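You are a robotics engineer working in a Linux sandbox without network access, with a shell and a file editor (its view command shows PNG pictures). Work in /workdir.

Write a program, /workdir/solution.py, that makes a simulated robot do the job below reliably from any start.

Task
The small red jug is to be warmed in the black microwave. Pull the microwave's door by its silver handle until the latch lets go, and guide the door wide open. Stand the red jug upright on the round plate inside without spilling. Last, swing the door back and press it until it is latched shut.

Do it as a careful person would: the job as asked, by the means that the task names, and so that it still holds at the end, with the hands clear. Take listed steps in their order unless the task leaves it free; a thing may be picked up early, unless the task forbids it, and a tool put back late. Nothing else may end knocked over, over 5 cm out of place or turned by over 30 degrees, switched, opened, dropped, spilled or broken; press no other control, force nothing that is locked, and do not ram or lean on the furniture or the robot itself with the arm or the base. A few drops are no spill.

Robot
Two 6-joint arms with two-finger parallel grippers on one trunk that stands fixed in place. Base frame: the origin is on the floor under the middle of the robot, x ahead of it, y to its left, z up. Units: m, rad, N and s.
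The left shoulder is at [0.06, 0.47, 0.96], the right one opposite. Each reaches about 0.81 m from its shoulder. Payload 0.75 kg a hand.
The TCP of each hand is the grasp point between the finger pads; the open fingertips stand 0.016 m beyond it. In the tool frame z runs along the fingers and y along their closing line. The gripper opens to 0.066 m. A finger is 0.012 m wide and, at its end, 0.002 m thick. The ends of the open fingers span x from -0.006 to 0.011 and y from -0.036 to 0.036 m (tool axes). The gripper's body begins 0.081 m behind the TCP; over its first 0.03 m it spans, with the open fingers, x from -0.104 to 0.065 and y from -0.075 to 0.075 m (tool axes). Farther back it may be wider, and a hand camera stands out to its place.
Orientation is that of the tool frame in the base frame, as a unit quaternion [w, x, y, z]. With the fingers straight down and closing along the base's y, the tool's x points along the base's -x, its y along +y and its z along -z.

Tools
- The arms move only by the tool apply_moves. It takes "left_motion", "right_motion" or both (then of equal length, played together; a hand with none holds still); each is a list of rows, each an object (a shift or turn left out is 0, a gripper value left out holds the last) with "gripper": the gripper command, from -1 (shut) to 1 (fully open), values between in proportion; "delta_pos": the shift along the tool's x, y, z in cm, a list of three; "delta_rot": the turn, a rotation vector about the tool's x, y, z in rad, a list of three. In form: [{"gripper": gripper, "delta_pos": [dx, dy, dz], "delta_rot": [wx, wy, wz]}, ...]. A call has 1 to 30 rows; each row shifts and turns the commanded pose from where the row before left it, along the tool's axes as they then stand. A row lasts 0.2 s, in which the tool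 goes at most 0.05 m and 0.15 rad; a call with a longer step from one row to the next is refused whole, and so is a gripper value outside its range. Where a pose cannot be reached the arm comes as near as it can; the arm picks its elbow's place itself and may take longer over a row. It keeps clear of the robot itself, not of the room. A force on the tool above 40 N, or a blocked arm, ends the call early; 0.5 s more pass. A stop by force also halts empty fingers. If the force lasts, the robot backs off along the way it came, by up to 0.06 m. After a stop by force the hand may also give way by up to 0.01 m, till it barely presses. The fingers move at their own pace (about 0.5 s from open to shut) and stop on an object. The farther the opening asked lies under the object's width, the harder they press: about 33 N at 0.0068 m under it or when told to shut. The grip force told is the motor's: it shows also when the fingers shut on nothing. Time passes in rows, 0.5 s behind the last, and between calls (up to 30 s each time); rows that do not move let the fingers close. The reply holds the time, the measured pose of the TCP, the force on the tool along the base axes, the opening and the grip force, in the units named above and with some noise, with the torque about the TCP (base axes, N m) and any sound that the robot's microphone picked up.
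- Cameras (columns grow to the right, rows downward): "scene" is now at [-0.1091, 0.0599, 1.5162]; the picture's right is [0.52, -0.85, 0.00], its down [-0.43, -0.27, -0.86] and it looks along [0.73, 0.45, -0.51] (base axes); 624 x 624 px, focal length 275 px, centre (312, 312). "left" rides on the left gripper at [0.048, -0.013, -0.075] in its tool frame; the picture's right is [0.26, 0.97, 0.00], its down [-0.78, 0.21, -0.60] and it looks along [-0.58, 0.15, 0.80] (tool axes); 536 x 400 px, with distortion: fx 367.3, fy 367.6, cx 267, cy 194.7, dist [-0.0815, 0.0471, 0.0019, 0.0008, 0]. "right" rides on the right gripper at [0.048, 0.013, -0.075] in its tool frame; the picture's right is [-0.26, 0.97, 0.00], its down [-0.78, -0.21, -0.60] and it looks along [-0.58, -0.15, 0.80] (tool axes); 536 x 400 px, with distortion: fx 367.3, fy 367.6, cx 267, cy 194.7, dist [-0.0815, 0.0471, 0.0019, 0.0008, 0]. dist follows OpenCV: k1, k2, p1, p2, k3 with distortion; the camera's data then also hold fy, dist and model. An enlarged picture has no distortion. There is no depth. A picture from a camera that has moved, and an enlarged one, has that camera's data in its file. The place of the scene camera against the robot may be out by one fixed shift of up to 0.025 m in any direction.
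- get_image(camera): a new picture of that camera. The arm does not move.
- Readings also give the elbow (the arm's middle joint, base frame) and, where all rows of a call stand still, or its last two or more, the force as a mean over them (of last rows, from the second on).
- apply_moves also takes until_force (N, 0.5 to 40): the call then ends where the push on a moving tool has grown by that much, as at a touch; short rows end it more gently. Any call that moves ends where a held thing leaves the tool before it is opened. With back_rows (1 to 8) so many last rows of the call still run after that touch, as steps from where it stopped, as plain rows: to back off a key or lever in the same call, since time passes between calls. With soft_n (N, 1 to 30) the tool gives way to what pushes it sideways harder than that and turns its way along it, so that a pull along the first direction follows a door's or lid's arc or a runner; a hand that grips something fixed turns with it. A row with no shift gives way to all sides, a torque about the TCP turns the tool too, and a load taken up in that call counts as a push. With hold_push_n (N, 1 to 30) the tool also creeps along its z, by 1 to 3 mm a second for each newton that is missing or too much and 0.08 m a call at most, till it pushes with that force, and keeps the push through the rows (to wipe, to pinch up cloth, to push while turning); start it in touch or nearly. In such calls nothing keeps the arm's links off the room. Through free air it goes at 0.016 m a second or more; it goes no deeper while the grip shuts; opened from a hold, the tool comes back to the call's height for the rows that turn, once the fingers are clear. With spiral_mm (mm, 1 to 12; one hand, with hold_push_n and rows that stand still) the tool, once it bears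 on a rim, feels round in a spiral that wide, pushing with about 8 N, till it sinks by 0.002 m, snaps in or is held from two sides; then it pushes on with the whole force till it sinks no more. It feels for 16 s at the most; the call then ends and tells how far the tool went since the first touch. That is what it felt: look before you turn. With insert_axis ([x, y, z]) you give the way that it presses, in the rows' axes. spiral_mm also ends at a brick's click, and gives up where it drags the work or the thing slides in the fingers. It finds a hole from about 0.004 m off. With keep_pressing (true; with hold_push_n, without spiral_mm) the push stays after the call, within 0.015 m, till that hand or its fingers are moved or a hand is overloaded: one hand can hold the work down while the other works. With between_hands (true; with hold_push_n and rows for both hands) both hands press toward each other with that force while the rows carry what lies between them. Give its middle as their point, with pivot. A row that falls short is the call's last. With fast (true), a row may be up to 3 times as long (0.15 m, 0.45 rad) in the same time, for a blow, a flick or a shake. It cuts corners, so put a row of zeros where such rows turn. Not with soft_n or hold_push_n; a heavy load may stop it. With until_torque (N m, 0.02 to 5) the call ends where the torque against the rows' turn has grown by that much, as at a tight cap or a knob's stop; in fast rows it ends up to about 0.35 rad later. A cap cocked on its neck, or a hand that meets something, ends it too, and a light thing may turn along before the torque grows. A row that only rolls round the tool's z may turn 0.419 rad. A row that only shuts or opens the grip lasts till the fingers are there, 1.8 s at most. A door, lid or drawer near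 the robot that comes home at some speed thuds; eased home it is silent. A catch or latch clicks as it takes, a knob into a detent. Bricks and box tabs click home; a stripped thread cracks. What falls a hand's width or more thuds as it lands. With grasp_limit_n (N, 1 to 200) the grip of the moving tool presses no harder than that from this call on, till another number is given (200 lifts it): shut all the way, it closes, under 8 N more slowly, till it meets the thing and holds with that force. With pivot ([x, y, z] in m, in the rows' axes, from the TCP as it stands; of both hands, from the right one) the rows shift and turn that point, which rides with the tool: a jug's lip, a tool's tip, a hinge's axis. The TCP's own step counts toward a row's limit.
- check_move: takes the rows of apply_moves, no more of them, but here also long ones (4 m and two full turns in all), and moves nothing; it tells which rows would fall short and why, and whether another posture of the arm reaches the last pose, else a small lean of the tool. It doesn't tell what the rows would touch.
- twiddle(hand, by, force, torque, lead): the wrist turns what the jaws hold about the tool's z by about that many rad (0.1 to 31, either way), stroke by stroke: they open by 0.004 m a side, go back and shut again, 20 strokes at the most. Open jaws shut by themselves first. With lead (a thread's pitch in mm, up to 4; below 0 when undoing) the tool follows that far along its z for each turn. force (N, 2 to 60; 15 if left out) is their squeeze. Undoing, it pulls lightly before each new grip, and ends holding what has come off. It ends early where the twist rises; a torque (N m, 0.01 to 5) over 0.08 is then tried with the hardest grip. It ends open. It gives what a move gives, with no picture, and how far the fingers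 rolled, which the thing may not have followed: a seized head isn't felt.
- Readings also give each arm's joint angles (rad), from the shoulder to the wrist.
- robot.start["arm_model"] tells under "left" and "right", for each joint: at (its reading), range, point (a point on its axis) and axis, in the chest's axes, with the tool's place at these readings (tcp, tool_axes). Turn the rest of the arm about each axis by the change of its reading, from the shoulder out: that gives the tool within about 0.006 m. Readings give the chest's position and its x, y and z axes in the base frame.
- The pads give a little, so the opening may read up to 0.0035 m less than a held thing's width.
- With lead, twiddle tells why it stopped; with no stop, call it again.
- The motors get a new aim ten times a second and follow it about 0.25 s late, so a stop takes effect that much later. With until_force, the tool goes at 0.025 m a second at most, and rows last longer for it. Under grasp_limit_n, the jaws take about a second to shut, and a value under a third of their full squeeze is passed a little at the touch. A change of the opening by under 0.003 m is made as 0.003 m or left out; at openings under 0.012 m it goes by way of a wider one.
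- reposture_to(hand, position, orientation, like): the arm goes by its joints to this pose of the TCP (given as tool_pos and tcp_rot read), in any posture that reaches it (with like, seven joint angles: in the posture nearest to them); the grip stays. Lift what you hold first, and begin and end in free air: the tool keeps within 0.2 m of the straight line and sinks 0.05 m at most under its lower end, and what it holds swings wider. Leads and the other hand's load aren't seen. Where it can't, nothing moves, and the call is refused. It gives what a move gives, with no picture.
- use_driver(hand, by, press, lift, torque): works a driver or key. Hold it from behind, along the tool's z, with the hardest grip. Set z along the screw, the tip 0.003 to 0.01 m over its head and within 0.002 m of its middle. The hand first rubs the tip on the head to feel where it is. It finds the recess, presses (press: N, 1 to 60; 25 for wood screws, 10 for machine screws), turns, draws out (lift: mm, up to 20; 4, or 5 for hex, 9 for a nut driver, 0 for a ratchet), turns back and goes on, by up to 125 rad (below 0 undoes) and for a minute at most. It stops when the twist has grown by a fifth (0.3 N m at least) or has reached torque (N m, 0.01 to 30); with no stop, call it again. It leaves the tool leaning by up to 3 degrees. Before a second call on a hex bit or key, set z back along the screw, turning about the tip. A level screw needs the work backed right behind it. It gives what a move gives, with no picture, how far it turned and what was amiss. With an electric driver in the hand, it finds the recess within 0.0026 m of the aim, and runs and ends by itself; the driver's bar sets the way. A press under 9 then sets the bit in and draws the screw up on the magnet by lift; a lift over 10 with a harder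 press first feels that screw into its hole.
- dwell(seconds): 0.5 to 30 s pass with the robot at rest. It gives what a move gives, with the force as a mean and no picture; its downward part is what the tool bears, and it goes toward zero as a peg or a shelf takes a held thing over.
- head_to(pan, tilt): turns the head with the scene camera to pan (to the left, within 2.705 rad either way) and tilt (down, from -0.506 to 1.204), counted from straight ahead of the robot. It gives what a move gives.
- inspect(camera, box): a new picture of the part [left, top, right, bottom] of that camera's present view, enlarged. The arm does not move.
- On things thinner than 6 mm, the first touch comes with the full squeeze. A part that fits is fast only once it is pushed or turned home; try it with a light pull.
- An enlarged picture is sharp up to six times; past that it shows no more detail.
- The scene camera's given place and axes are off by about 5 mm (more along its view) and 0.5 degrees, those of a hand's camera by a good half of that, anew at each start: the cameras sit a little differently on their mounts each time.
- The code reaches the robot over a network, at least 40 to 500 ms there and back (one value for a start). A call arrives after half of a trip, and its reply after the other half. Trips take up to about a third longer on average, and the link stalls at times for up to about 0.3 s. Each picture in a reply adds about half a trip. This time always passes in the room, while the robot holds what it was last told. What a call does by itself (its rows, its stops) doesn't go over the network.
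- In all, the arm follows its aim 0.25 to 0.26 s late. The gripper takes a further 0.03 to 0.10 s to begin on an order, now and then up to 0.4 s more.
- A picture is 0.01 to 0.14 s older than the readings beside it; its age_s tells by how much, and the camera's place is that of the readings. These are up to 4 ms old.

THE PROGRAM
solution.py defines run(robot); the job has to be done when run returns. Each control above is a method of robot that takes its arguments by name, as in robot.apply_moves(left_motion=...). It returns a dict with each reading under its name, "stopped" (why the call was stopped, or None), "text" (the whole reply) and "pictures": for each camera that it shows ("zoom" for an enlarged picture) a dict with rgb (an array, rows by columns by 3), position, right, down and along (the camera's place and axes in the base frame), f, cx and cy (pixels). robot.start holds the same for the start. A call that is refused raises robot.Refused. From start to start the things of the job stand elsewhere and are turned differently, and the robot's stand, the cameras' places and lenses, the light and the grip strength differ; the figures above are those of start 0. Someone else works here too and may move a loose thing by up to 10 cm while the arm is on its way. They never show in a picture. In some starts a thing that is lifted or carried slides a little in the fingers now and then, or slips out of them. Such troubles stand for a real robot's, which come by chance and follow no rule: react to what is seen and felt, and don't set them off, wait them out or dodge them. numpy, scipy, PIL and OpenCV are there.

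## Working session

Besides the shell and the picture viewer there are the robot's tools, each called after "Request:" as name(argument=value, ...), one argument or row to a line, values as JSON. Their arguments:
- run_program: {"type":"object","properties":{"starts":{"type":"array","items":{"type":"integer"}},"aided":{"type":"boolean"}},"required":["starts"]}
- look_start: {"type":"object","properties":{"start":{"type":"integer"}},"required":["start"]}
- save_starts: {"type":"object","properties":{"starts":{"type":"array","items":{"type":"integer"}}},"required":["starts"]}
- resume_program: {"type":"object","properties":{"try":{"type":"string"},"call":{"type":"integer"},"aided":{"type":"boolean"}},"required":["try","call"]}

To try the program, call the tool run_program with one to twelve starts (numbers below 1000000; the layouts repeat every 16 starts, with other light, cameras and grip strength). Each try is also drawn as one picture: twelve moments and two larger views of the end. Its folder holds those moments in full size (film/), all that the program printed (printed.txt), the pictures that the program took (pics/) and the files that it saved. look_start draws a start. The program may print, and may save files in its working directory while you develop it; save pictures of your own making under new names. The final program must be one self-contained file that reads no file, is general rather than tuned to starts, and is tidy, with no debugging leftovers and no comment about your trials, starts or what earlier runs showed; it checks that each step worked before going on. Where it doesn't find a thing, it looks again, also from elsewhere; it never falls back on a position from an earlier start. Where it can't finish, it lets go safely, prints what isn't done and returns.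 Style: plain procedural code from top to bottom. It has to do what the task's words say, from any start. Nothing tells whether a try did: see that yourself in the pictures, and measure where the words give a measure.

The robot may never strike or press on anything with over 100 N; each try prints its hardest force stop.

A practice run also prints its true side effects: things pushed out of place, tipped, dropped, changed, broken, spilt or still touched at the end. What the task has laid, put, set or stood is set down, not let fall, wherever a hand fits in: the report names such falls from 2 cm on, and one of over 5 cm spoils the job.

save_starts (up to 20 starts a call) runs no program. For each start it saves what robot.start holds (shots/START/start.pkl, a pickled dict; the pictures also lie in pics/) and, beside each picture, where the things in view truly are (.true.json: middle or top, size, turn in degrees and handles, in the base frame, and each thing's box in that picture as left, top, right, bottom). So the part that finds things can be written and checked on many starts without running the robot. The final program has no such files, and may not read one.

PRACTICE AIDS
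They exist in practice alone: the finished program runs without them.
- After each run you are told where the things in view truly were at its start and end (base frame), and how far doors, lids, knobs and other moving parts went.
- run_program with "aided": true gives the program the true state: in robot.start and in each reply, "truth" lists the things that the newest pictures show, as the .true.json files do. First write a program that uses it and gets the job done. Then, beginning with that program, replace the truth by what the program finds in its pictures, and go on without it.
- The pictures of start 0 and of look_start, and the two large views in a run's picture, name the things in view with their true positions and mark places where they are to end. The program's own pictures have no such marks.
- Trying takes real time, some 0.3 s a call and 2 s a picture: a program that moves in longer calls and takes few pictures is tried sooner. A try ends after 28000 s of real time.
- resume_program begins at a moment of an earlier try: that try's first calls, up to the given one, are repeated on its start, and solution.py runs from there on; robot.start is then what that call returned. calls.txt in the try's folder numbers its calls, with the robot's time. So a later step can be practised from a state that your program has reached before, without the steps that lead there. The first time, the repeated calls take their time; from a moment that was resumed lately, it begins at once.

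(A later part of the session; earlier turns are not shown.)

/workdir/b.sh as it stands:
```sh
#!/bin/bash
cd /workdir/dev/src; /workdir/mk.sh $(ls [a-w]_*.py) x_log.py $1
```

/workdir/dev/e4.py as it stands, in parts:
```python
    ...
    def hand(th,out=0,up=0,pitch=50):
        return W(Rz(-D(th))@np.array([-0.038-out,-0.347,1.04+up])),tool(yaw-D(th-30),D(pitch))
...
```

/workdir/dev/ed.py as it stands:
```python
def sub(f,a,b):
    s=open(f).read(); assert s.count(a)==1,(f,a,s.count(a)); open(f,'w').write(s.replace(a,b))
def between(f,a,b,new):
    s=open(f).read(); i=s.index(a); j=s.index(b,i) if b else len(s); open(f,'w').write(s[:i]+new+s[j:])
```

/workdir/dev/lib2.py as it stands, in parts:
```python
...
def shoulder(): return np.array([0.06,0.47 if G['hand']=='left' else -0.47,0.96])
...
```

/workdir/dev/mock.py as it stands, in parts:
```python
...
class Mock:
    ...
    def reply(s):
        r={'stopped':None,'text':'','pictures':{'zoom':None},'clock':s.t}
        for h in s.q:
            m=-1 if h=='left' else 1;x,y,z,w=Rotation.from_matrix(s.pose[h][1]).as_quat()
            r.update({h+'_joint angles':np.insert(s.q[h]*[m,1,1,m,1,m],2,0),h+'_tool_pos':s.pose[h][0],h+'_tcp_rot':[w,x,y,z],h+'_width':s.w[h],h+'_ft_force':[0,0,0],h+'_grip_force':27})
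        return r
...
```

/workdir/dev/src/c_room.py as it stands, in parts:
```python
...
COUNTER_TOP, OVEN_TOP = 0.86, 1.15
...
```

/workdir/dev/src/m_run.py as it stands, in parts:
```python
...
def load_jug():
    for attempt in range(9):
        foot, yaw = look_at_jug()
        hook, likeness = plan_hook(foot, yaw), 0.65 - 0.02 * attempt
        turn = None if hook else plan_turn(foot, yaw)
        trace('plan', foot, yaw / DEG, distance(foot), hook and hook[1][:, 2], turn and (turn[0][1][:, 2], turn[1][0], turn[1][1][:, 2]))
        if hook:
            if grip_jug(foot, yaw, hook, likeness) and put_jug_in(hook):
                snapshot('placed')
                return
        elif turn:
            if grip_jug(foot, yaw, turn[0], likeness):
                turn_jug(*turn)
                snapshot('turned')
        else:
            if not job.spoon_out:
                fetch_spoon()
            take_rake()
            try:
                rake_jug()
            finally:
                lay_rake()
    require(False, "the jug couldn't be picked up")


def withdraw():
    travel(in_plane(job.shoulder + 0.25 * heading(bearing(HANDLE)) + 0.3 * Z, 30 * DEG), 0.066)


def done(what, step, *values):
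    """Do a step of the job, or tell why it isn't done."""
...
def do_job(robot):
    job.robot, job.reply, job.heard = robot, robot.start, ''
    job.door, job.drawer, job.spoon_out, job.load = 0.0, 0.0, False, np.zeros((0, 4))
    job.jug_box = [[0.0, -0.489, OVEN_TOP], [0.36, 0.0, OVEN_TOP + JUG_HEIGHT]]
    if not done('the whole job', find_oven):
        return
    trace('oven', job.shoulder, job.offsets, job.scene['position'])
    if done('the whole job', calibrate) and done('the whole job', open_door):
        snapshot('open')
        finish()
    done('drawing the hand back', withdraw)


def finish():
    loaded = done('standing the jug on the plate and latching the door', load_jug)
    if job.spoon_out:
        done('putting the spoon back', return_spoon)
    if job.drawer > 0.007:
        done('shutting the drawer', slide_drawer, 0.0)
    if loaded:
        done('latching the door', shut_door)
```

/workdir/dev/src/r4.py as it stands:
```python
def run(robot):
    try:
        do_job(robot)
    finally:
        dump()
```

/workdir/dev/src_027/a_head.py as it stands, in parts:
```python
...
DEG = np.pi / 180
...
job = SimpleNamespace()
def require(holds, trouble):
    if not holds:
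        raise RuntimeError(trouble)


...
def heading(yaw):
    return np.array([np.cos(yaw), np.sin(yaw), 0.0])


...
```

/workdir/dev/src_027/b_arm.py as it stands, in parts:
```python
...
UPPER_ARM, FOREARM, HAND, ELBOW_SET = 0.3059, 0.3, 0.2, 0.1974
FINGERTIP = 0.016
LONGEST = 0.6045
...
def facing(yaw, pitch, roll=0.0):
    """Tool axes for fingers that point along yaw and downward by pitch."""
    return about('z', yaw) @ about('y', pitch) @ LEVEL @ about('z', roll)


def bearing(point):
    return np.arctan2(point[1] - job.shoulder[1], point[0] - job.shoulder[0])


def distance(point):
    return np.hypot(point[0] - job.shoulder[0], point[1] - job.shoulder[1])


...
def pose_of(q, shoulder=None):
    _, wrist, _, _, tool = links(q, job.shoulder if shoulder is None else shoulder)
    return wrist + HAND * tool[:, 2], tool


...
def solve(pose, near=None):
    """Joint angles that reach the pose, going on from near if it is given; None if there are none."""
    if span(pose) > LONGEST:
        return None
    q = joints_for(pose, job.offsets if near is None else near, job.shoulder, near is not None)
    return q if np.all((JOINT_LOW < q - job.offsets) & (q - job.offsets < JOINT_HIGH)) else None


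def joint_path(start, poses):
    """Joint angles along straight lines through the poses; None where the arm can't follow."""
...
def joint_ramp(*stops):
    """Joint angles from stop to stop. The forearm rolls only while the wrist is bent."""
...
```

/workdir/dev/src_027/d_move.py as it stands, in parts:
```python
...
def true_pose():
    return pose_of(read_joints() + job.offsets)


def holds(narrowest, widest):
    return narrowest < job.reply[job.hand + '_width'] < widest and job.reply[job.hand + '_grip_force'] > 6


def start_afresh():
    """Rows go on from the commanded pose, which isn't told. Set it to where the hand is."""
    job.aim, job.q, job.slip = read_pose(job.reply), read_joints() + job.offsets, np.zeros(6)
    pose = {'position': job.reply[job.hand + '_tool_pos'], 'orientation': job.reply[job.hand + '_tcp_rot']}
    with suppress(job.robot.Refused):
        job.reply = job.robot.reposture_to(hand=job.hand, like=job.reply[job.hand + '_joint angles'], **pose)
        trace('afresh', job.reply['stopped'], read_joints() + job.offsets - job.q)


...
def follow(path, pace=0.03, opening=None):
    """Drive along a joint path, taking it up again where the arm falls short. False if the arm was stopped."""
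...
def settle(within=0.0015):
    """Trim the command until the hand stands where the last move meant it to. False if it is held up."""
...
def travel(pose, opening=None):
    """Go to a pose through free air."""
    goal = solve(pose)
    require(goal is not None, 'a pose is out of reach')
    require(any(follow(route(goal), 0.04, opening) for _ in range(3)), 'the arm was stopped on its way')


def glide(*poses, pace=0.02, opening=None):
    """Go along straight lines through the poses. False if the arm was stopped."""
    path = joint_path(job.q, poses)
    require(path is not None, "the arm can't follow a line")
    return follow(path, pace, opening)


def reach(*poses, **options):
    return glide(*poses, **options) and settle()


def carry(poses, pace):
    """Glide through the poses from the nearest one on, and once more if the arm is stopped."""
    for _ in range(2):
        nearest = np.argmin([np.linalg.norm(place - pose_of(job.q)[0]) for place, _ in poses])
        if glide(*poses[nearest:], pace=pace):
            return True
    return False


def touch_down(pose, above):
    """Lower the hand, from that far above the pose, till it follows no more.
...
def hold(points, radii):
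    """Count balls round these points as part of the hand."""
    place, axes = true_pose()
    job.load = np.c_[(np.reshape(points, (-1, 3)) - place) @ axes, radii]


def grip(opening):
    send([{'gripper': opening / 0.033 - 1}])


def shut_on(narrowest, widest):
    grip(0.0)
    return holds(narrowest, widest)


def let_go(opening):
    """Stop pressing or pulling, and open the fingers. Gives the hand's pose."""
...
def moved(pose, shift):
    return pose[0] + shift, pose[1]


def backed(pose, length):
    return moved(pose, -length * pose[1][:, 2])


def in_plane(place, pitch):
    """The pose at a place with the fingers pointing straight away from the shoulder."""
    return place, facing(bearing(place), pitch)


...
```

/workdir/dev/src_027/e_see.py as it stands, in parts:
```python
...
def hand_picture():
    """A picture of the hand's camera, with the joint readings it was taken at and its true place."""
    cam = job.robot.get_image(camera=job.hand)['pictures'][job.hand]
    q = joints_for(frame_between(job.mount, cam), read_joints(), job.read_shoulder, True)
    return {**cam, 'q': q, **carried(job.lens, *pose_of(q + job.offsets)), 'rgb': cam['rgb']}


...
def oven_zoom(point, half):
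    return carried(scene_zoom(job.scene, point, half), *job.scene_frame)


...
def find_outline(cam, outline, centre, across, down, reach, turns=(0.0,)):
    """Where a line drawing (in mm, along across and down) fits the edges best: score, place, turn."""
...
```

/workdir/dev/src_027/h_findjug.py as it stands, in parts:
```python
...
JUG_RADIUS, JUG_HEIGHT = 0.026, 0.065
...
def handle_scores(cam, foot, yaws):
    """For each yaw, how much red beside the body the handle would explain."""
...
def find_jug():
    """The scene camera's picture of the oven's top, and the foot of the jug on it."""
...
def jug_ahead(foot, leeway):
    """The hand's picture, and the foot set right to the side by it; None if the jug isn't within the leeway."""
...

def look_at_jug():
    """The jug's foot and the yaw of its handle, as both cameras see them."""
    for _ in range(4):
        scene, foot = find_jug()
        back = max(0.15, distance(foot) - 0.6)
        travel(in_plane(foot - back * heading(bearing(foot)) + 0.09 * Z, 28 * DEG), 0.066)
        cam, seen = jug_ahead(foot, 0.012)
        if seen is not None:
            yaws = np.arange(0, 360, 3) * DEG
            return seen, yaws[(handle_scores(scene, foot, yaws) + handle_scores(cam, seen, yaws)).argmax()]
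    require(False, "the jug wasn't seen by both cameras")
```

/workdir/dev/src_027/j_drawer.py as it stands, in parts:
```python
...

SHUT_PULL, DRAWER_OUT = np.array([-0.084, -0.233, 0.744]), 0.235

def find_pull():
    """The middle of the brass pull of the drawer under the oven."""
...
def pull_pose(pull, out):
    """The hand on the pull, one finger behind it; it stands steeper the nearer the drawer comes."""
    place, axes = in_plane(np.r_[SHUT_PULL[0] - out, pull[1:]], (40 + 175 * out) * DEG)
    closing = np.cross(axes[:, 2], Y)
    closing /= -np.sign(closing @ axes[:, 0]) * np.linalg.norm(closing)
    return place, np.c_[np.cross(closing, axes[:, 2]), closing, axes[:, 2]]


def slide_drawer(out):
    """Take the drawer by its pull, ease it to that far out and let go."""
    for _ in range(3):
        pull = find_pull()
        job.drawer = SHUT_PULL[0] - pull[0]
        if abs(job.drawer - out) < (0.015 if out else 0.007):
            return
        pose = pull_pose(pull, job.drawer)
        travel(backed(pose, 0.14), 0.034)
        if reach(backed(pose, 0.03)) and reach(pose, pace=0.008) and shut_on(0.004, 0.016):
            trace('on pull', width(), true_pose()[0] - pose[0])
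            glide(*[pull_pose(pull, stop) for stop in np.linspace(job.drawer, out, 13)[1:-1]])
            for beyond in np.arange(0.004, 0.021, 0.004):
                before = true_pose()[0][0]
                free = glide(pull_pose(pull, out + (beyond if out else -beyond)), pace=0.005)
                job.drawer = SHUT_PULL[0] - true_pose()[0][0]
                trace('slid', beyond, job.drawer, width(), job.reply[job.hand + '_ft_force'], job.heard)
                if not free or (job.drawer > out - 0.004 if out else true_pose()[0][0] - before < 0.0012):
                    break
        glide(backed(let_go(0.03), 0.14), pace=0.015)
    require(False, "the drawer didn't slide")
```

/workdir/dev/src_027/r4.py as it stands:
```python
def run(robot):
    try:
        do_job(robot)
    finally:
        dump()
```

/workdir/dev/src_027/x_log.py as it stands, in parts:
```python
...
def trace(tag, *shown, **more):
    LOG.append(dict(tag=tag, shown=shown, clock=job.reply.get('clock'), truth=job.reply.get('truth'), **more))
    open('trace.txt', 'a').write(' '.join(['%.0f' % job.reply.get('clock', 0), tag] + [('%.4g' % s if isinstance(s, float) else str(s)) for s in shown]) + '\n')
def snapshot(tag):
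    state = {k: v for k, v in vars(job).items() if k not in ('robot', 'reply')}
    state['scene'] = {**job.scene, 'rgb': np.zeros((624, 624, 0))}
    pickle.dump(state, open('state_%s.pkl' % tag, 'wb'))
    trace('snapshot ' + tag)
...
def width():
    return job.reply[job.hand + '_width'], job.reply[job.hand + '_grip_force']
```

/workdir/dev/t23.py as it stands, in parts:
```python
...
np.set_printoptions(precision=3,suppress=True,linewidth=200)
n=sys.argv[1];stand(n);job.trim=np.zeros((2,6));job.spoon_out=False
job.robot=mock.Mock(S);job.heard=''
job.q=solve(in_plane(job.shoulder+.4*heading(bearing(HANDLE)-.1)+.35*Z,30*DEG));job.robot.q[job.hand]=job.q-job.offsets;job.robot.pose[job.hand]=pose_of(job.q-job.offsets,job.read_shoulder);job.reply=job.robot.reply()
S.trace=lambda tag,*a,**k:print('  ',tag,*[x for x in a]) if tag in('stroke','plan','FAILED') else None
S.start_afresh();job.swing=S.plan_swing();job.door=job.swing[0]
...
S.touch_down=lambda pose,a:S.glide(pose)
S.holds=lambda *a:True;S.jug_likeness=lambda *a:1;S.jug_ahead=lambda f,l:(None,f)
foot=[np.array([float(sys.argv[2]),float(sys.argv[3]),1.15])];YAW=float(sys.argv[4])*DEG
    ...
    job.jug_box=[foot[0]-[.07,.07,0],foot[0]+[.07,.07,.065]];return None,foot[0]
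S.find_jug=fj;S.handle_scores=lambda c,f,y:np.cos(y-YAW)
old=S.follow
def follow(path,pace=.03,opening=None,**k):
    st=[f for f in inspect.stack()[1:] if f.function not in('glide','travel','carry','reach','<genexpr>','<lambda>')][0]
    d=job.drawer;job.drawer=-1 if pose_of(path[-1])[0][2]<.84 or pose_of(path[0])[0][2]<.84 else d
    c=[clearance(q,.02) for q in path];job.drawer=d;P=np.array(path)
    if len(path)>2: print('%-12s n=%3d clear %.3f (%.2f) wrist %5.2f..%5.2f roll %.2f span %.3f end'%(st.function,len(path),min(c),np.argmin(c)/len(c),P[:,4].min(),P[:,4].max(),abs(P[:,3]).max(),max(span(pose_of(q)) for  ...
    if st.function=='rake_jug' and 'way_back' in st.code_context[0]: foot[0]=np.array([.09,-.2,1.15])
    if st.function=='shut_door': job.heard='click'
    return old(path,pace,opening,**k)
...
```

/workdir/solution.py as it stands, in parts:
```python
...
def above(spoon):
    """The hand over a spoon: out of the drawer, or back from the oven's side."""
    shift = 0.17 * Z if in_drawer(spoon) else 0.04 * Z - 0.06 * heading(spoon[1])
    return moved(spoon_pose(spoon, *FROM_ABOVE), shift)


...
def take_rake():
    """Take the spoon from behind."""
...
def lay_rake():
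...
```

```bash
cd /workdir/dev; cp -r src src_036; cat ed.py; cd src
cat > k_spoon.py <<'E'


# ---------------------------------------------------------------- a spoon from the drawer

SPOON_LENGTH, SPOON_WIDTH, DRAWER_FLOOR = 0.194, (0.004, 0.016), 0.695
# Its outline from above, in mm from its middle. A lying spoon is given by the place of its handle's end and its yaw.
SPOON = np.array([[-97, 6.5], *[[66 - 31 * np.cos(a), 19.5 * np.sin(a)] for a in np.linspace(0.13, 6.15, 19)],
                  [-97, -6.5], [-97, 6.5]])


def spoon_pose(spoon, pitch=71 * DEG):
    """The hand on a lying spoon, from above."""
    return backed((spoon[0] + 0.074 * heading(spoon[1]), facing(spoon[1], pitch)), FINGERTIP)


def lane_pose(x, z, pitch):
    """The hand in line with the spoon's own place, by its fingertips; x goes along with the drawer."""
    tips = np.array([x - job.drawer, job.spoon_home[0][1], z])
    yaw = bearing(tips) if abs(bearing(tips)) < 5 * DEG else 0.0
    return backed((tips, facing(yaw, pitch * DEG)), FINGERTIP)


def find_spoon(guess):
    """Look for a spoon near the guess with the hand's camera, from one place after another; None if there is none."""
    end, yaw = guess
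    along, across = heading(yaw), heading(yaw + np.pi / 2)
    for height, aside in ((0.13, 0.0), (0.11, 0.03), (0.11, -0.03)):
        place = end + 0.08 * along + aside * across - height * facing(yaw, 73 * DEG)[:, 2] + 0.03 * Z
        travel((place, facing(yaw, 108 * DEG)), 0.066)
        cam = hand_picture()
        score, middle, turn = find_outline(cam, SPOON, end + SPOON_LENGTH / 2 * along + 0.003 * Z, along, across,
                                           (25, 30), np.arange(-9, 9.1, 1.5) * DEG)
        found = middle - SPOON_LENGTH / 2 * heading(yaw + turn) - 0.003 * Z, yaw + turn
        trace('spoon', score, found[0], found[1] / DEG, cam=cam)
        if score > 0.4:
            return found
    return None


def lean_spoon(spoon):
    """Take the lying spoon and lean it on the drawer's front, handle up. False if it was missed or lost."""
    pose = spoon_pose(spoon)
    travel(moved(pose, 0.17 * Z), 0.03)
    reach(moved(pose, 0.03 * Z), moved(pose, 0.012 * Z))
    touch_down(pose, 0.006)
    way = [lane_pose(*stop) for stop in ((0.06, 0.745, 80), (0.045, 0.79, 100), (0.015, 0.822, 115),
                                         (-0.0126, 0.82, 128), (-0.015, 0.798, 130))]
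    if shut_on(*SPOON_WIDTH) and carry(way, 0.012):
        settle()
    leaning = holds(*SPOON_WIDTH)
    trace('leaning', width(), true_pose()[0] - way[-1][0], cam=hand_picture())
    rest = let_go(0.03)
    glide(moved(rest, 0.05 * Z), lane_pose(0.0, 0.9, 110))
    return leaning


def take_spoon_end():
    """Take the leaning spoon by the end of its handle, in line with the fingers, and lift it out."""
    glide(lane_pose(-0.006, 0.912, 90), lane_pose(-0.016, 0.867, 53), opening=0.034)
    settle(0.003)
    reach(lane_pose(-0.046, 0.842, 53), pace=0.008)
    trace('at end', true_pose()[0] - lane_pose(-0.046, 0.842, 53)[0], cam=hand_picture())
    if shut_on(*SPOON_WIDTH):
        hold([backed(true_pose(), -far)[0] for far in (0.05, 0.09, 0.13, 0.16)], [0.01, 0.012, 0.02, 0.025])
    else:
        grip(0.034)
    carry([lane_pose(-0.036, 0.89, 53), lane_pose(0.004, 1.04, 50)], 0.015)
    trace('armed', width(), cam=hand_picture())
    return holds(*SPOON_WIDTH)


def lay_spoon():
    """Stand the held spoon on its bowl in its own place and lower its handle. False if it was lost."""
    def leaning(rise):
        pitch = np.interp(rise, [0, 10, 20, 56], [100, 99, 90, 54])
        end = np.array([0.203 - 0.0003 * rise, 0, DRAWER_FLOOR + 0.002]) - 0.183 * facing(0.0, rise * DEG)[:, 2]
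        return backed(lane_pose(end[0], end[2], pitch), -0.011)

    travel(backed(leaning(56), 0.17))
    if carry([backed(leaning(56), 0.03)], 0.015) and carry([leaning(rise) for rise in range(56, 4, -5)], 0.01):
        touch_down(leaning(2), 0.006)
    laid = holds(*SPOON_WIDTH)
    trace('laid', width(), true_pose()[0] - leaning(2)[0], cam=hand_picture())
    rest = let_go(0.03)
    glide(moved(rest, 0.03 * Z), lane_pose(0.03, 0.89, 95))
    return laid


def fetch_spoon():
    """Take a spoon from the drawer, so that it sticks out from the fingers."""
    if job.spoon_home is None:
        open_drawer()
        job.spoon_home = spoon = find_spoon((np.array([-job.drawer, -0.27, DRAWER_FLOOR]), 0.0))
        require(spoon, 'no spoon was found')
        snapshot('drawer')
    else:
        spoon = tidy_spoon()
    for _ in range(5):
        if lean_spoon(spoon) and take_spoon_end():
            snapshot('armed')
            return
        spoon = tidy_spoon()
    require(False, "the spoon couldn't be picked up")


def tidy_spoon():
    """See that the spoon lies in its own place."""
    hold([], [])
    spoon = find_spoon(job.spoon_home)
    if not spoon:
        snapshot('lost')
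        withdraw()
        trace('lost', cam=oven_zoom(np.array([-0.15, -0.25, DRAWER_FLOOR]), 90))
        trace('lost', cam=oven_zoom(np.array([0.1, -0.25, OVEN_TOP]), 110))
    require(spoon, "the spoon wasn't found again")
    return spoon


# ---------------------------------------------------------------- drawing the jug within reach

# The spoon slants down from the fingers. The crook between its stem and its bowl lies CROOK beyond the TCP.
RAKE_PITCH, RAKE_HEIGHT, CROOK = 13 * DEG, 0.053, 0.107


def rake_pose(angle, far, lift):
    """The hand with the spoon's crook at that bearing and distance."""
    place = job.shoulder * [1, 1, 0] + (far - CROOK) * heading(angle)
    return in_plane(place + (OVEN_TOP + RAKE_HEIGHT + lift) * Z, RAKE_PITCH)


def plan_stroke(foot, yaws):
    """Poses that slide the spoon in beside the jug, sweep it inward with the jug in its crook and draw it out."""
    far, angle, strokes = distance(foot), bearing(foot), []
    wrist_height = rake_pose(0, 0.6, 0.002)[0][2] + HAND * np.sin(RAKE_PITCH) - job.shoulder[2]
    longest = np.sqrt((LONGEST - 0.002) ** 2 - wrist_height ** 2) + HAND * np.cos(RAKE_PITCH) + CROOK
    first = min(far + 0.006, longest)
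    wait = 2.5 * max(far + 0.006 - first, 0.0)
    for side in (1, -1):
        for last in np.arange(0.66, min(first, far) - 0.015, 0.005):
            swept = (wait + 1.75 * (first - last)) / ((first + last) / 2)
            end = job.shoulder + last * heading(angle + side * swept)
            if end[0] > 0.075 and -0.44 < end[1] < -0.06:
                handle = max(-side * 0.066 * np.sin(yaw - angle) for yaw in yaws)
                strokes.append((last, handle, side, swept))
                break
    require(strokes, 'there is no room to draw the jug nearer')
    last, handle, side, swept = min(strokes)
    lane = angle - side * (max(handle, JUG_RADIUS) + 0.042) / far
    touch = angle - side * 0.03 / far
    turns = np.linspace(wait / far, swept, 8)
    clear = touch + side * (swept - 0.06 / last)
    trace('stroke', far, first, last, side, swept / DEG, handle)
    return ([rake_pose(lane, min(first, far) - 0.16, 0.07), rake_pose(lane, first - 0.05, 0.01), rake_pose(lane, first, 0.002)],
            [rake_pose(touch, first, 0.0)]
            + [rake_pose(touch + side * turn, r, 0) for turn, r in zip(turns, np.linspace(first, last, 8))],
            [rake_pose(clear, last + 0.015, 0.004), rake_pose(clear, last - 0.01, 0.11), rake_pose(clear, last - 0.1, 0.11)])


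def rake_jug():
    """Draw the jug nearer, stroke by stroke, for as long as the spoon stays in the hand."""
    for _ in range(7):
        cam, foot = find_jug()
        if distance(foot) < 0.69 or not holds(*SPOON_WIDTH):
            return
        yaws = np.arange(0, 360, 6) * DEG
        scores = handle_scores(cam, foot, yaws)
        way_in, sweep, way_back = plan_stroke(foot, yaws[scores > scores.max() - 0.15])
        travel(way_in[0])
        settle(0.003)
        if holds(*SPOON_WIDTH) and jug_ahead(foot, 0.012)[1] is not None:
            if glide(*way_in[1:], pace=0.015):
                settle(0.002)
                trace('lane', width(), true_pose()[0] - way_in[-1][0], cam=oven_zoom(foot, 60))
                swept = carry(sweep, 0.008)
                trace('swept', width(), true_pose()[0] - sweep[-1][0], cam=oven_zoom(foot, 100))
                carry(way_back if swept else [moved(backed(pose_of(job.q), 0.05), 0.02 * Z), way_back[-1]], 0.015)
            else:
                carry(way_in[::-1], 0.015)


def bring_jug_nearer():
    fetch_spoon()
    try:
        rake_jug()
    finally:
        snapshot('raked')
        if holds(*SPOON_WIDTH):
            lay_spoon()
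        snapshot('laid')
E
PYTHONPATH=.. python3 - <<'E'
from ed import *
between('j_drawer.py','def slide_drawer(out):',None,'''def open_drawer():
    """Take the drawer by its pull and ease it out."""
    for _ in range(4):
        pull = find_pull()
        job.drawer = SHUT_PULL[0] - pull[0]
        if job.drawer > DRAWER_OUT - 0.012:
            return
        pose = pull_pose(pull, job.drawer)
        travel(backed(pose, 0.14), 0.034)
        if reach(backed(pose, 0.03)) and reach(pose, pace=0.008) and shut_on(0.004, 0.016):
            trace('on pull', width(), true_pose()[0] - pose[0])
            carry([pull_pose(pull, out) for out in np.linspace(job.drawer, DRAWER_OUT + 0.01, 13)[1:]], 0.02)
            job.drawer = SHUT_PULL[0] - true_pose()[0][0]
            trace('slid', job.drawer, width(), job.reply[job.hand + '_ft_force'], job.heard)
        glide(backed(let_go(0.03), 0.14), pace=0.015)
    require(False, "the drawer didn't open")


def shut_drawer():
    """Push the drawer home with the shut fingers, till its catch clicks."""
    def pushing(out):
        return backed(in_plane(np.array([DRAWER_FRONT - out, SHUT_PULL[1], 0.79]), (35 + 170 * out) * DEG), FINGERTIP)

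    for _ in range(3):
        job.drawer = SHUT_PULL[0] - find_pull()[0]
        if job.drawer < 0.003:
            return
        travel(backed(pushing(job.drawer + 0.025), 0.12), 0.0)
        reach(pushing(job.drawer + 0.025))
        job.heard, free = '', glide(*map(pushing, np.linspace(job.drawer, min(job.drawer, 0.01), 12)))
        for out in np.arange(0.0, -0.031, -0.005):
            if free and 'click' not in job.heard:
                free = glide(pushing(out), pace=0.005)
                trace('pushed', out, true_pose()[0] - pushing(0)[0], job.reply[job.hand + '_ft_force'], job.heard)
        job.drawer = max(pushing(0)[0][0] - true_pose()[0][0], 0.0)
        glide(pushing(job.drawer + 0.02), backed(pushing(job.drawer + 0.02), 0.12))
    require(SHUT_PULL[0] - find_pull()[0] < 0.004, "the drawer didn't shut")
''')
sub('j_drawer.py','SHUT_PULL, DRAWER_OUT = np.array([-0.084, -0.233, 0.744]), 0.235','SHUT_PULL, DRAWER_FRONT, DRAWER_OUT = np.array([-0.084, -0.233, 0.744]), -0.05, 0.235')
sub('d_move.py'," and job.reply[job.hand + '_grip_force'] > 6","")
sub('d_move.py','''    path = joint_path(job.q, poses)
    require(path is not None, "the arm can't follow a line")
    return follow(path, pace, opening)''','''    path = joint_path(job.q, poses)
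    if path is None:
        stops = [q for q in map(solve, poses) if q is not None]
        require(stops, 'a pose is out of reach')
        trace('no line', job.q, stops[0], stops[-1])
        path = joint_ramp(job.q, *stops)
    return follow(path, pace, opening)''')
sub('d_move.py','''and once more if the arm is stopped."""''','''and once more if the arm is stopped but has lost nothing."""''')
sub('d_move.py','''        if glide(*poses[nearest:], pace=pace):
            return True
''','''        if glide(*poses[nearest:], pace=pace):
            return True
        if holds(-1.0, 0.003):
            break
''')
sub('d_move.py',"trace('afresh', job.reply['stopped'],","trace('afresh', job.reply['stopped'], width(),")
sub('m_run.py','''            if not job.spoon_out:
                fetch_spoon()
            take_rake()
            try:
                rake_jug()
            finally:
                lay_rake()
''','''            bring_jug_nearer()
''')
sub('m_run.py','''    if job.spoon_out:
        done('putting the spoon back', return_spoon)
    if job.drawer > 0.007:
        done('shutting the drawer', slide_drawer, 0.0)
''','''    if job.spoon_home:
        done('putting the spoon back', tidy_spoon)
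    if job.drawer > 0.003:
        done('shutting the drawer', shut_drawer)
''')
sub('m_run.py','job.spoon_out, job.load = 0.0, 0.0, False,','job.spoon_home, job.load = 0.0, 0.0, None,')
sub('x_log.py','job.spoon_out, job.load = 0.0, 0.0, False,','job.spoon_home, job.load = 0.0, 0.0, None,')
between('h_findjug.py','def look_at_jug():',None,'''def look_at_jug():
    """The jug's foot and the yaw of its handle, as both cameras see them. A hidden handle is looked for from the side."""
    yaws = np.arange(0, 360, 3) * DEG
    for _ in range(4):
        scene, foot = find_jug()
        back = max(0.15, distance(foot) - 0.6)
        travel(in_plane(foot - back * heading(bearing(foot)) + 0.09 * Z, 28 * DEG), 0.066)
        cam, seen = jug_ahead(foot, 0.012)
        if seen is None:
            continue
        scores = handle_scores(scene, foot, yaws) + handle_scores(cam, seen, yaws)
        yaw = bearing(foot) + (-30 if job.hand == 'left' else 30) * DEG
        aslant = foot - (back + 0.04) * heading(yaw) + 0.1 * Z, facing(yaw, 28 * DEG)
        trace('yaw', scores.max(), yaws[scores.argmax()] / DEG)
        if scores.max() < 1.5 and distance(foot) < 0.74 and solve(aslant) is not None:
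            travel(aslant)
            cam, again = jug_ahead(seen, 0.012)
            if again is None:
                continue
            scores += handle_scores(cam, again, yaws)
            trace('yaw', scores.max(), yaws[scores.argmax()] / DEG)
        return seen, yaws[scores.argmax()]
    require(False, "the jug wasn't seen by both cameras")
''')
E
cd /workdir; ./b.sh r4.py; tail -5 dev/src/j_drawer.py; cat dev/stands.py
```

```text
def sub(f,a,b):
    s=open(f).read(); assert s.count(a)==1,(f,a,s.count(a)); open(f,'w').write(s.replace(a,b))
def between(f,a,b,new):
    s=open(f).read(); i=s.index(a); j=s.index(b,i) if b else len(s); open(f,'w').write(s[:i]+new+s[j:])
                free = glide(pushing(out), pace=0.005)
                trace('pushed', out, true_pose()[0] - pushing(0)[0], job.reply[job.hand + '_ft_force'], job.heard)
        job.drawer = max(pushing(0)[0][0] - true_pose()[0][0], 0.0)
        glide(pushing(job.drawer + 0.02), backed(pushing(job.drawer + 0.02), 0.12))
    require(SHUT_PULL[0] - find_pull()[0] < 0.004, "the drawer didn't shut")
import sys,os;sys.path[:0]=['/workdir','/workdir/dev']
from solution import *
STANDS={'A':((.632,.623),0,'left'),'B':((.632,.723),0,'left'),'C':((.431,.675),45,'left'),'D':((.605,-.289),-45,'right')}
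LAYOUT='ABABAABBCABBAABD'.replace('ABABAABB','ABABAAAB')
def stand(n):
    o,yaw,h=STANDS[n];job.hand=h;job.read_shoulder=np.array([.06,.47 if h=='left' else -.47,.96]);job.base_axes=about('z',-yaw*DEG)
    job.shoulder=job.base_axes@(job.read_shoulder-[*o,0]);job.offsets=np.array([-yaw*DEG,0,0,0,0,0.]);job.load=np.zeros((0,4));job.door=0;job.drawer=0
    job.jug_box=[[0.03,-0.489,1.15],[0.33,-0.2,1.22]]
```

```bash
cd /workdir/dev/src; PYTHONPATH=.. python3 - <<'E'
from ed import *
between('j_drawer.py','    for _ in range(3):\n        job.drawer = SHUT_PULL[0] - find_pull()[0]',None,'''    for _ in range(3):
        job.heard, job.drawer = '', SHUT_PULL[0] - find_pull()[0]
        if job.drawer < 0.002:
            return
        travel(backed(pushing(job.drawer + 0.025), 0.12), 0.0)
        reach(pushing(job.drawer + 0.025))
        free = glide(*map(pushing, np.linspace(job.drawer, min(job.drawer, 0.01), 12)))
        for out in np.arange(0.0, -0.031, -0.005):
            if free and 'click' not in job.heard:
                free = glide(pushing(out), pace=0.005)
                trace('pushed', out, true_pose()[0] - pushing(0)[0], job.reply[job.hand + '_ft_force'], job.heard)
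        job.drawer = max(pushing(0)[0][0] - true_pose()[0][0], 0.0)
        glide(pushing(job.drawer + 0.02), backed(pushing(job.drawer + 0.02), 0.12))
        if 'click' in job.heard:
            return
    require(False, "the drawer didn't click shut")
''')
E
cd /workdir; ./b.sh r4.py; cd dev; python3 - <<'E'
from ed import *
sub('t23.py',"job.spoon_out=False","job.spoon_home=None")
sub('t23.py',"S.holds=lambda *a:True;","S.holds=lambda *a:a[0]>0;")
sub('t23.py',"if st.function=='shut_door': job.heard='click'","if st.function in('shut_door','shut_drawer'): job.heard='click'")
sub('t23.py',"if tag in('stroke','plan','FAILED')","if tag in('stroke','plan','FAILED','no line')")
sub('t23.py',"S.handle_scores=lambda c,f,y:np.cos(y-YAW)","S.handle_scores=lambda c,f,y:.5*np.cos(y-YAW)")
E
python3 t23.py A .27 -.3 -108; python3 t23.py B .22 -.2 63
```

```text
look_at_jug  n= 25 clear 0.078 (0.96) wrist  0.84.. 1.03 roll 0.00 span 0.565 end [ 0.019 -0.256  1.24 ]
   plan [ 0.27 -0.3   1.15] 252.0 0.8547356316429076 None None
open_drawer  n=100 clear 0.040 (0.82) wrist -0.48.. 1.24 roll 0.00 span 0.565 end [-0.19  -0.216  0.835]
open_drawer  n= 12 clear 0.025 (0.92) wrist -0.53..-0.48 roll 0.00 span 0.325 end [-0.107 -0.229  0.764]
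open_drawer  n=  5 clear 0.002 (0.80) wrist -0.53..-0.51 roll 0.00 span 0.352 end [-0.084 -0.233  0.745]
open_drawer  n= 37 clear -0.001 (0.97) wrist -0.51.. 0.17 roll 0.00 span 0.352 end [-0.329 -0.233  0.745]
open_drawer  n= 15 clear -0.001 (0.00) wrist  0.17.. 0.79 roll 0.00 span 0.246 end [-0.345 -0.228  0.884]
find_spoon   n= 61 clear 0.019 (0.98) wrist  0.79.. 1.32 roll 0.08 span 0.453 end [-0.203 -0.27   0.849]
lean_spoon   n= 29 clear 0.019 (0.03) wrist  0.62.. 1.32 roll 0.16 span 0.453 end [-0.176 -0.25   0.88 ]
lean_spoon   n= 18 clear 0.050 (0.94) wrist  0.17.. 0.62 roll 0.58 span 0.362 end [-0.176 -0.25   0.722]
lean_spoon   n=  3 clear 0.050 (0.67) wrist  0.14.. 0.17 roll 0.67 span 0.350 end [-0.176 -0.25   0.71 ]
lean_spoon   n= 32 clear 0.028 (0.91) wrist  0.14.. 1.57 roll 0.67 span 0.461 end [-0.25 -0.25  0.81]
lean_spoon   n= 16 clear 0.029 (0.00) wrist  1.47.. 1.67 roll 0.14 span 0.464 end [-0.24  -0.25   0.915]
take_spoon_end n= 27 clear 0.050 (0.96) wrist  0.32.. 1.47 roll 1.16 span 0.437 end [-0.271 -0.25   0.88 ]
take_spoon_end n=  5 clear 0.025 (0.80) wrist  0.31.. 0.33 roll 1.53 span 0.220 end [-0.301 -0.25   0.855]
take_spoon_end n= 22 clear -0.091 (0.09) wrist  0.33.. 0.81 roll 1.53 span 0.326 end [-0.251 -0.25   1.052]
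   stroke 0.8547356316429076 0.8299951426236083 0.7400000000000001 1 17.104319081862087 0.06595580622271902
rake_jug     n= 59 clear 0.062 (0.98) wrist  0.43.. 0.81 roll 0.41 span 0.513 end [-0.034 -0.319  1.273]
rake_jug     n= 20 clear -0.006 (0.95) wrist  0.39.. 0.62 roll 0.00 span 0.603 end [ 0.119 -0.366  1.205]
rake_jug     n= 36 clear -0.044 (0.17) wrist  0.28.. 0.62 roll 0.00 span 0.603 end [ 0.058 -0.096  1.203]
rake_jug     n= 28 clear -0.008 (0.00) wrist  0.28.. 0.71 roll 0.00 span 0.585 end [-0.039 -0.148  1.313]
lay_spoon    n= 62 clear 0.021 (0.98) wrist  0.56.. 0.69 roll 0.44 span 0.522 end [-0.264 -0.25   0.99 ]
lay_spoon    n= 15 clear -0.092 (0.93) wrist  0.26.. 0.68 roll 0.88 span 0.300 end [-0.182 -0.25   0.877]
lay_spoon    n= 33 clear -0.015 (0.12) wrist  0.21.. 0.76 roll 1.10 span 0.394 end [-0.225 -0.25   0.721]
lay_spoon    n=  3 clear 0.040 (0.67) wrist  0.73.. 0.75 roll 0.06 span 0.397 end [-0.225 -0.25   0.708]
lay_spoon    n= 22 clear 0.039 (0.27) wrist  0.73.. 1.19 roll 0.06 span 0.414 end [-0.214 -0.25   0.906]
look_at_jug  n= 20 clear 0.065 (0.90) wrist  0.73.. 1.19 roll 0.02 span 0.503 end [-0.06  -0.189  1.24 ]
look_at_jug  n= 41 clear 0.060 (0.46) wrist  0.73.. 1.28 roll 0.90 span 0.548 end [-0.067 -0.094  1.25 ]
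   plan [ 0.09 -0.2   1.15] 252.0 0.6636663318264684 [ 0.859 -0.365 -0.358] None
grip_jug     n= 22 clear 0.002 (0.95) wrist  0.77.. 1.28 roll 0.90 span 0.548 end [ 0.002 -0.163  1.227]
grip_jug     n=  7 clear -0.021 (0.86) wrist  0.74.. 0.77 roll 0.78 span 0.555 end [ 0.054 -0.185  1.205]
grip_jug     n=  7 clear -0.038 (0.86) wrist  0.74.. 0.75 roll 0.72 span 0.580 end [ 0.097 -0.203  1.187]
put_jug_in   n=  5 clear -0.040 (0.00) wrist  0.75.. 0.88 roll 0.63 span 0.595 end [ 0.095 -0.203  1.217]
put_jug_in   n= 47 clear -0.012 (0.00) wrist -0.36.. 0.88 roll 0.56 span 0.595 end [-0.075 -0.195  0.983]
put_jug_in   n= 29 clear 0.019 (0.83) wrist -0.36.. 0.11 roll 0.00 span 0.560 end [ 0.169 -0.194  0.963]
put_jug_in   n=  3 clear 0.005 (0.67) wrist  0.07.. 0.11 roll 0.00 span 0.560 end [ 0.169 -0.194  0.949]
put_jug_in   n= 10 clear 0.005 (0.00) wrist -0.13.. 0.07 roll 0.00 span 0.559 end [ 0.094 -0.19   0.963]
put_jug_in   n= 22 clear 0.023 (0.00) wrist -0.36..-0.13 roll 0.00 span 0.486 end [-0.075 -0.195  0.983]
find_spoon   n= 69 clear 0.019 (0.99) wrist -0.36.. 1.31 roll 0.07 span 0.452 end [-0.203 -0.25   0.849]
shut_drawer  n= 35 clear 0.019 (0.00) wrist  0.93.. 1.31 roll 0.07 span 0.449 end [-0.341 -0.226  0.924]
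shut_drawer  n= 13 clear 0.045 (0.92) wrist  0.40.. 0.93 roll 0.00 span 0.266 end [-0.322 -0.232  0.806]
shut_drawer  n= 37 clear -0.002 (0.97) wrist -0.45.. 0.40 roll 0.00 span 0.347 end [-0.073 -0.231  0.8  ]
shut_drawer  n= 15 clear -0.002 (0.00) wrist -0.45..-0.29 roll 0.00 span 0.347 end [-0.182 -0.216  0.878]
take_handle  n=149 clear 0.017 (0.99) wrist -0.29.. 1.86 roll 0.67 span 0.543 end [-0.367  0.078  1.075]
take_handle  n=  6 clear -0.007 (0.83) wrist  1.70.. 1.86 roll 0.68 span 0.444 end [-0.345  0.05   1.04 ]
shut_door    n= 60 clear -0.034 (0.28) wrist  0.57.. 1.70 roll 0.81 span 0.474 end [-0.08 -0.34  1.04]
shut_door    n=  9 clear 0.025 (0.78) wrist  0.91.. 1.03 roll 0.71 span 0.518 end [-0.038 -0.347  1.04 ]
leave_handle n=  7 clear -0.004 (0.00) wrist  1.03.. 1.13 roll 0.70 span 0.518 end [-0.075 -0.36   1.079]
withdraw     n= 47 clear 0.019 (0.00) wrist  1.06.. 1.13 roll 0.70 span 0.516 end [-0.337 -0.238  1.26 ]
194.5999999999984 67
look_at_jug  n= 25 clear 0.078 (0.96) wrist  0.84.. 1.03 roll 0.00 span 0.565 end [ 0.027 -0.213  1.24 ]
   plan [ 0.22 -0.2   1.15] 63.0 0.793771377664879 None None
open_drawer  n=103 clear 0.038 (0.80) wrist -0.50.. 1.24 roll 0.00 span 0.565 end [-0.191 -0.237  0.835]
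open_drawer  n= 13 clear 0.026 (0.92) wrist -0.55..-0.50 roll 0.00 span 0.319 end [-0.107 -0.234  0.764]
open_drawer  n=  4 clear 0.003 (0.75) wrist -0.55..-0.53 roll 0.00 span 0.346 end [-0.084 -0.233  0.745]
open_drawer  n= 37 clear -0.001 (0.97) wrist -0.53.. 0.15 roll 0.00 span 0.346 end [-0.329 -0.233  0.745]
open_drawer  n= 16 clear -0.001 (0.00) wrist  0.15.. 0.80 roll 0.00 span 0.236 end [-0.346 -0.234  0.884]
find_spoon   n= 69 clear 0.019 (0.99) wrist  0.80.. 1.30 roll 0.01 span 0.438 end [-0.203 -0.27   0.849]
lean_spoon   n= 30 clear 0.019 (0.00) wrist  0.59.. 1.30 roll 0.01 span 0.438 end [-0.176 -0.25   0.88 ]
lean_spoon   n= 18 clear 0.050 (0.94) wrist  0.09.. 0.59 roll 0.02 span 0.348 end [-0.176 -0.25   0.722]
lean_spoon   n=  3 clear 0.050 (0.67) wrist  0.06.. 0.09 roll 0.03 span 0.336 end [-0.176 -0.25   0.71 ]
lean_spoon   n= 32 clear 0.028 (0.91) wrist  0.06.. 1.55 roll 0.03 span 0.451 end [-0.25 -0.25  0.81]
lean_spoon   n= 16 clear 0.029 (0.00) wrist  1.46.. 1.65 roll 0.00 span 0.454 end [-0.24  -0.25   0.915]
take_spoon_end n= 27 clear 0.050 (0.96) wrist  0.07.. 1.46 roll 0.00 span 0.426 end [-0.271 -0.25   0.88 ]
take_spoon_end n=  5 clear 0.025 (0.80) wrist -0.07.. 0.07 roll 0.00 span 0.198 end [-0.301 -0.25   0.855]
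take_spoon_end n= 22 clear -0.091 (0.09) wrist -0.07.. 0.73 roll 0.00 span 0.312 end [-0.251 -0.25   1.052]
   stroke 0.793771377664879 0.799771377664879 0.67 -1 17.7059733518767 0.06595260367438285
rake_jug     n= 56 clear 0.034 (0.98) wrist  0.41.. 0.73 roll 0.00 span 0.505 end [-0.056 -0.147  1.273]
rake_jug     n= 21 clear -0.006 (0.95) wrist  0.33.. 0.44 roll 0.00 span 0.576 end [ 0.107 -0.113  1.205]
rake_jug     n= 37 clear -0.044 (0.19) wrist  0.19.. 0.44 roll 0.00 span 0.576 end [-0.021 -0.367  1.203]
rake_jug     n= 27 clear -0.008 (0.00) wrist  0.19.. 0.57 roll 0.00 span 0.535 end [-0.112 -0.306  1.313]
lay_spoon    n= 38 clear 0.020 (0.13) wrist  0.54.. 0.85 roll 0.00 span 0.480 end [-0.264 -0.251  0.99 ]
lay_spoon    n= 15 clear -0.092 (0.93) wrist  0.12.. 0.60 roll 0.00 span 0.284 end [-0.182 -0.25   0.877]
lay_spoon    n= 33 clear -0.015 (0.12) wrist  0.05.. 0.73 roll 0.00 span 0.382 end [-0.225 -0.25   0.721]
lay_spoon    n=  3 clear 0.040 (0.67) wrist  0.71.. 0.72 roll 0.00 span 0.385 end [-0.225 -0.25   0.708]
lay_spoon    n= 22 clear 0.039 (0.27) wrist  0.71.. 1.17 roll 0.00 span 0.403 end [-0.214 -0.25   0.906]
look_at_jug  n= 22 clear 0.065 (0.91) wrist  0.73.. 1.17 roll 0.00 span 0.504 end [-0.06  -0.212  1.24 ]
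look_at_jug  n= 41 clear 0.066 (0.12) wrist  0.73.. 1.28 roll 0.90 span 0.549 end [-0.082 -0.118  1.25 ]
   plan [ 0.09 -0.2   1.15] 63.0 0.6641182123688524 [ 0.866 -0.35  -0.358] None
grip_jug     n= 15 clear 0.002 (0.93) wrist  0.95.. 1.28 roll 0.91 span 0.549 end [ 0.002 -0.164  1.227]
grip_jug     n=  8 clear -0.021 (0.88) wrist  0.90.. 0.95 roll 0.91 span 0.569 end [ 0.054 -0.185  1.205]
grip_jug     n=  6 clear -0.038 (0.83) wrist  0.89.. 0.91 roll 0.85 span 0.591 end [ 0.097 -0.203  1.187]
put_jug_in   n=  5 clear -0.040 (0.00) wrist  0.91.. 0.97 roll 0.76 span 0.594 end [ 0.081 -0.204  1.217]
put_jug_in   n= 48 clear -0.010 (0.06) wrist -0.35.. 0.97 roll 0.73 span 0.594 end [-0.075 -0.195  0.983]
put_jug_in   n= 29 clear 0.019 (0.97) wrist -0.35.. 0.11 roll 0.00 span 0.561 end [ 0.169 -0.197  0.963]
put_jug_in   n=  3 clear 0.005 (0.67) wrist  0.08.. 0.11 roll 0.00 span 0.561 end [ 0.169 -0.197  0.949]
put_jug_in   n= 10 clear 0.005 (0.00) wrist -0.12.. 0.08 roll 0.00 span 0.560 end [ 0.094 -0.203  0.963]
put_jug_in   n= 22 clear 0.023 (0.00) wrist -0.35..-0.12 roll 0.00 span 0.487 end [-0.075 -0.195  0.983]
find_spoon   n= 68 clear 0.019 (0.99) wrist -0.35.. 1.30 roll 0.00 span 0.452 end [-0.203 -0.25   0.849]
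shut_drawer  n= 36 clear 0.019 (0.00) wrist  0.94.. 1.30 roll 0.00 span 0.438 end [-0.341 -0.235  0.924]
shut_drawer  n= 14 clear 0.045 (0.93) wrist  0.39.. 0.94 roll 0.00 span 0.257 end [-0.323 -0.233  0.806]
shut_drawer  n= 37 clear -0.000 (0.97) wrist -0.47.. 0.39 roll 0.00 span 0.342 end [-0.073 -0.234  0.8  ]
shut_drawer  n= 16 clear -0.000 (0.00) wrist -0.47..-0.29 roll 0.00 span 0.342 end [-0.184 -0.237  0.878]
take_handle  n=171 clear 0.017 (0.99) wrist -0.29.. 2.00 roll 0.67 span 0.566 end [-0.367  0.078  1.075]
take_handle  n=  6 clear -0.007 (0.83) wrist  1.84.. 2.00 roll 0.67 span 0.525 end [-0.345  0.05   1.04 ]
shut_door    n= 60 clear -0.034 (0.28) wrist  0.52.. 1.84 roll 0.82 span 0.490 end [-0.08 -0.34  1.04]
shut_door    n=  9 clear 0.025 (0.78) wrist  0.73.. 0.84 roll 0.65 span 0.480 end [-0.038 -0.347  1.04 ]
leave_handle n=  7 clear -0.004 (0.00) wrist  0.84.. 0.95 roll 0.65 span 0.480 end [-0.075 -0.36   1.079]
withdraw     n= 41 clear 0.019 (0.00) wrist  0.95.. 1.06 roll 0.64 span 0.474 end [-0.326 -0.296  1.26 ]
195.9999999999983 68
```

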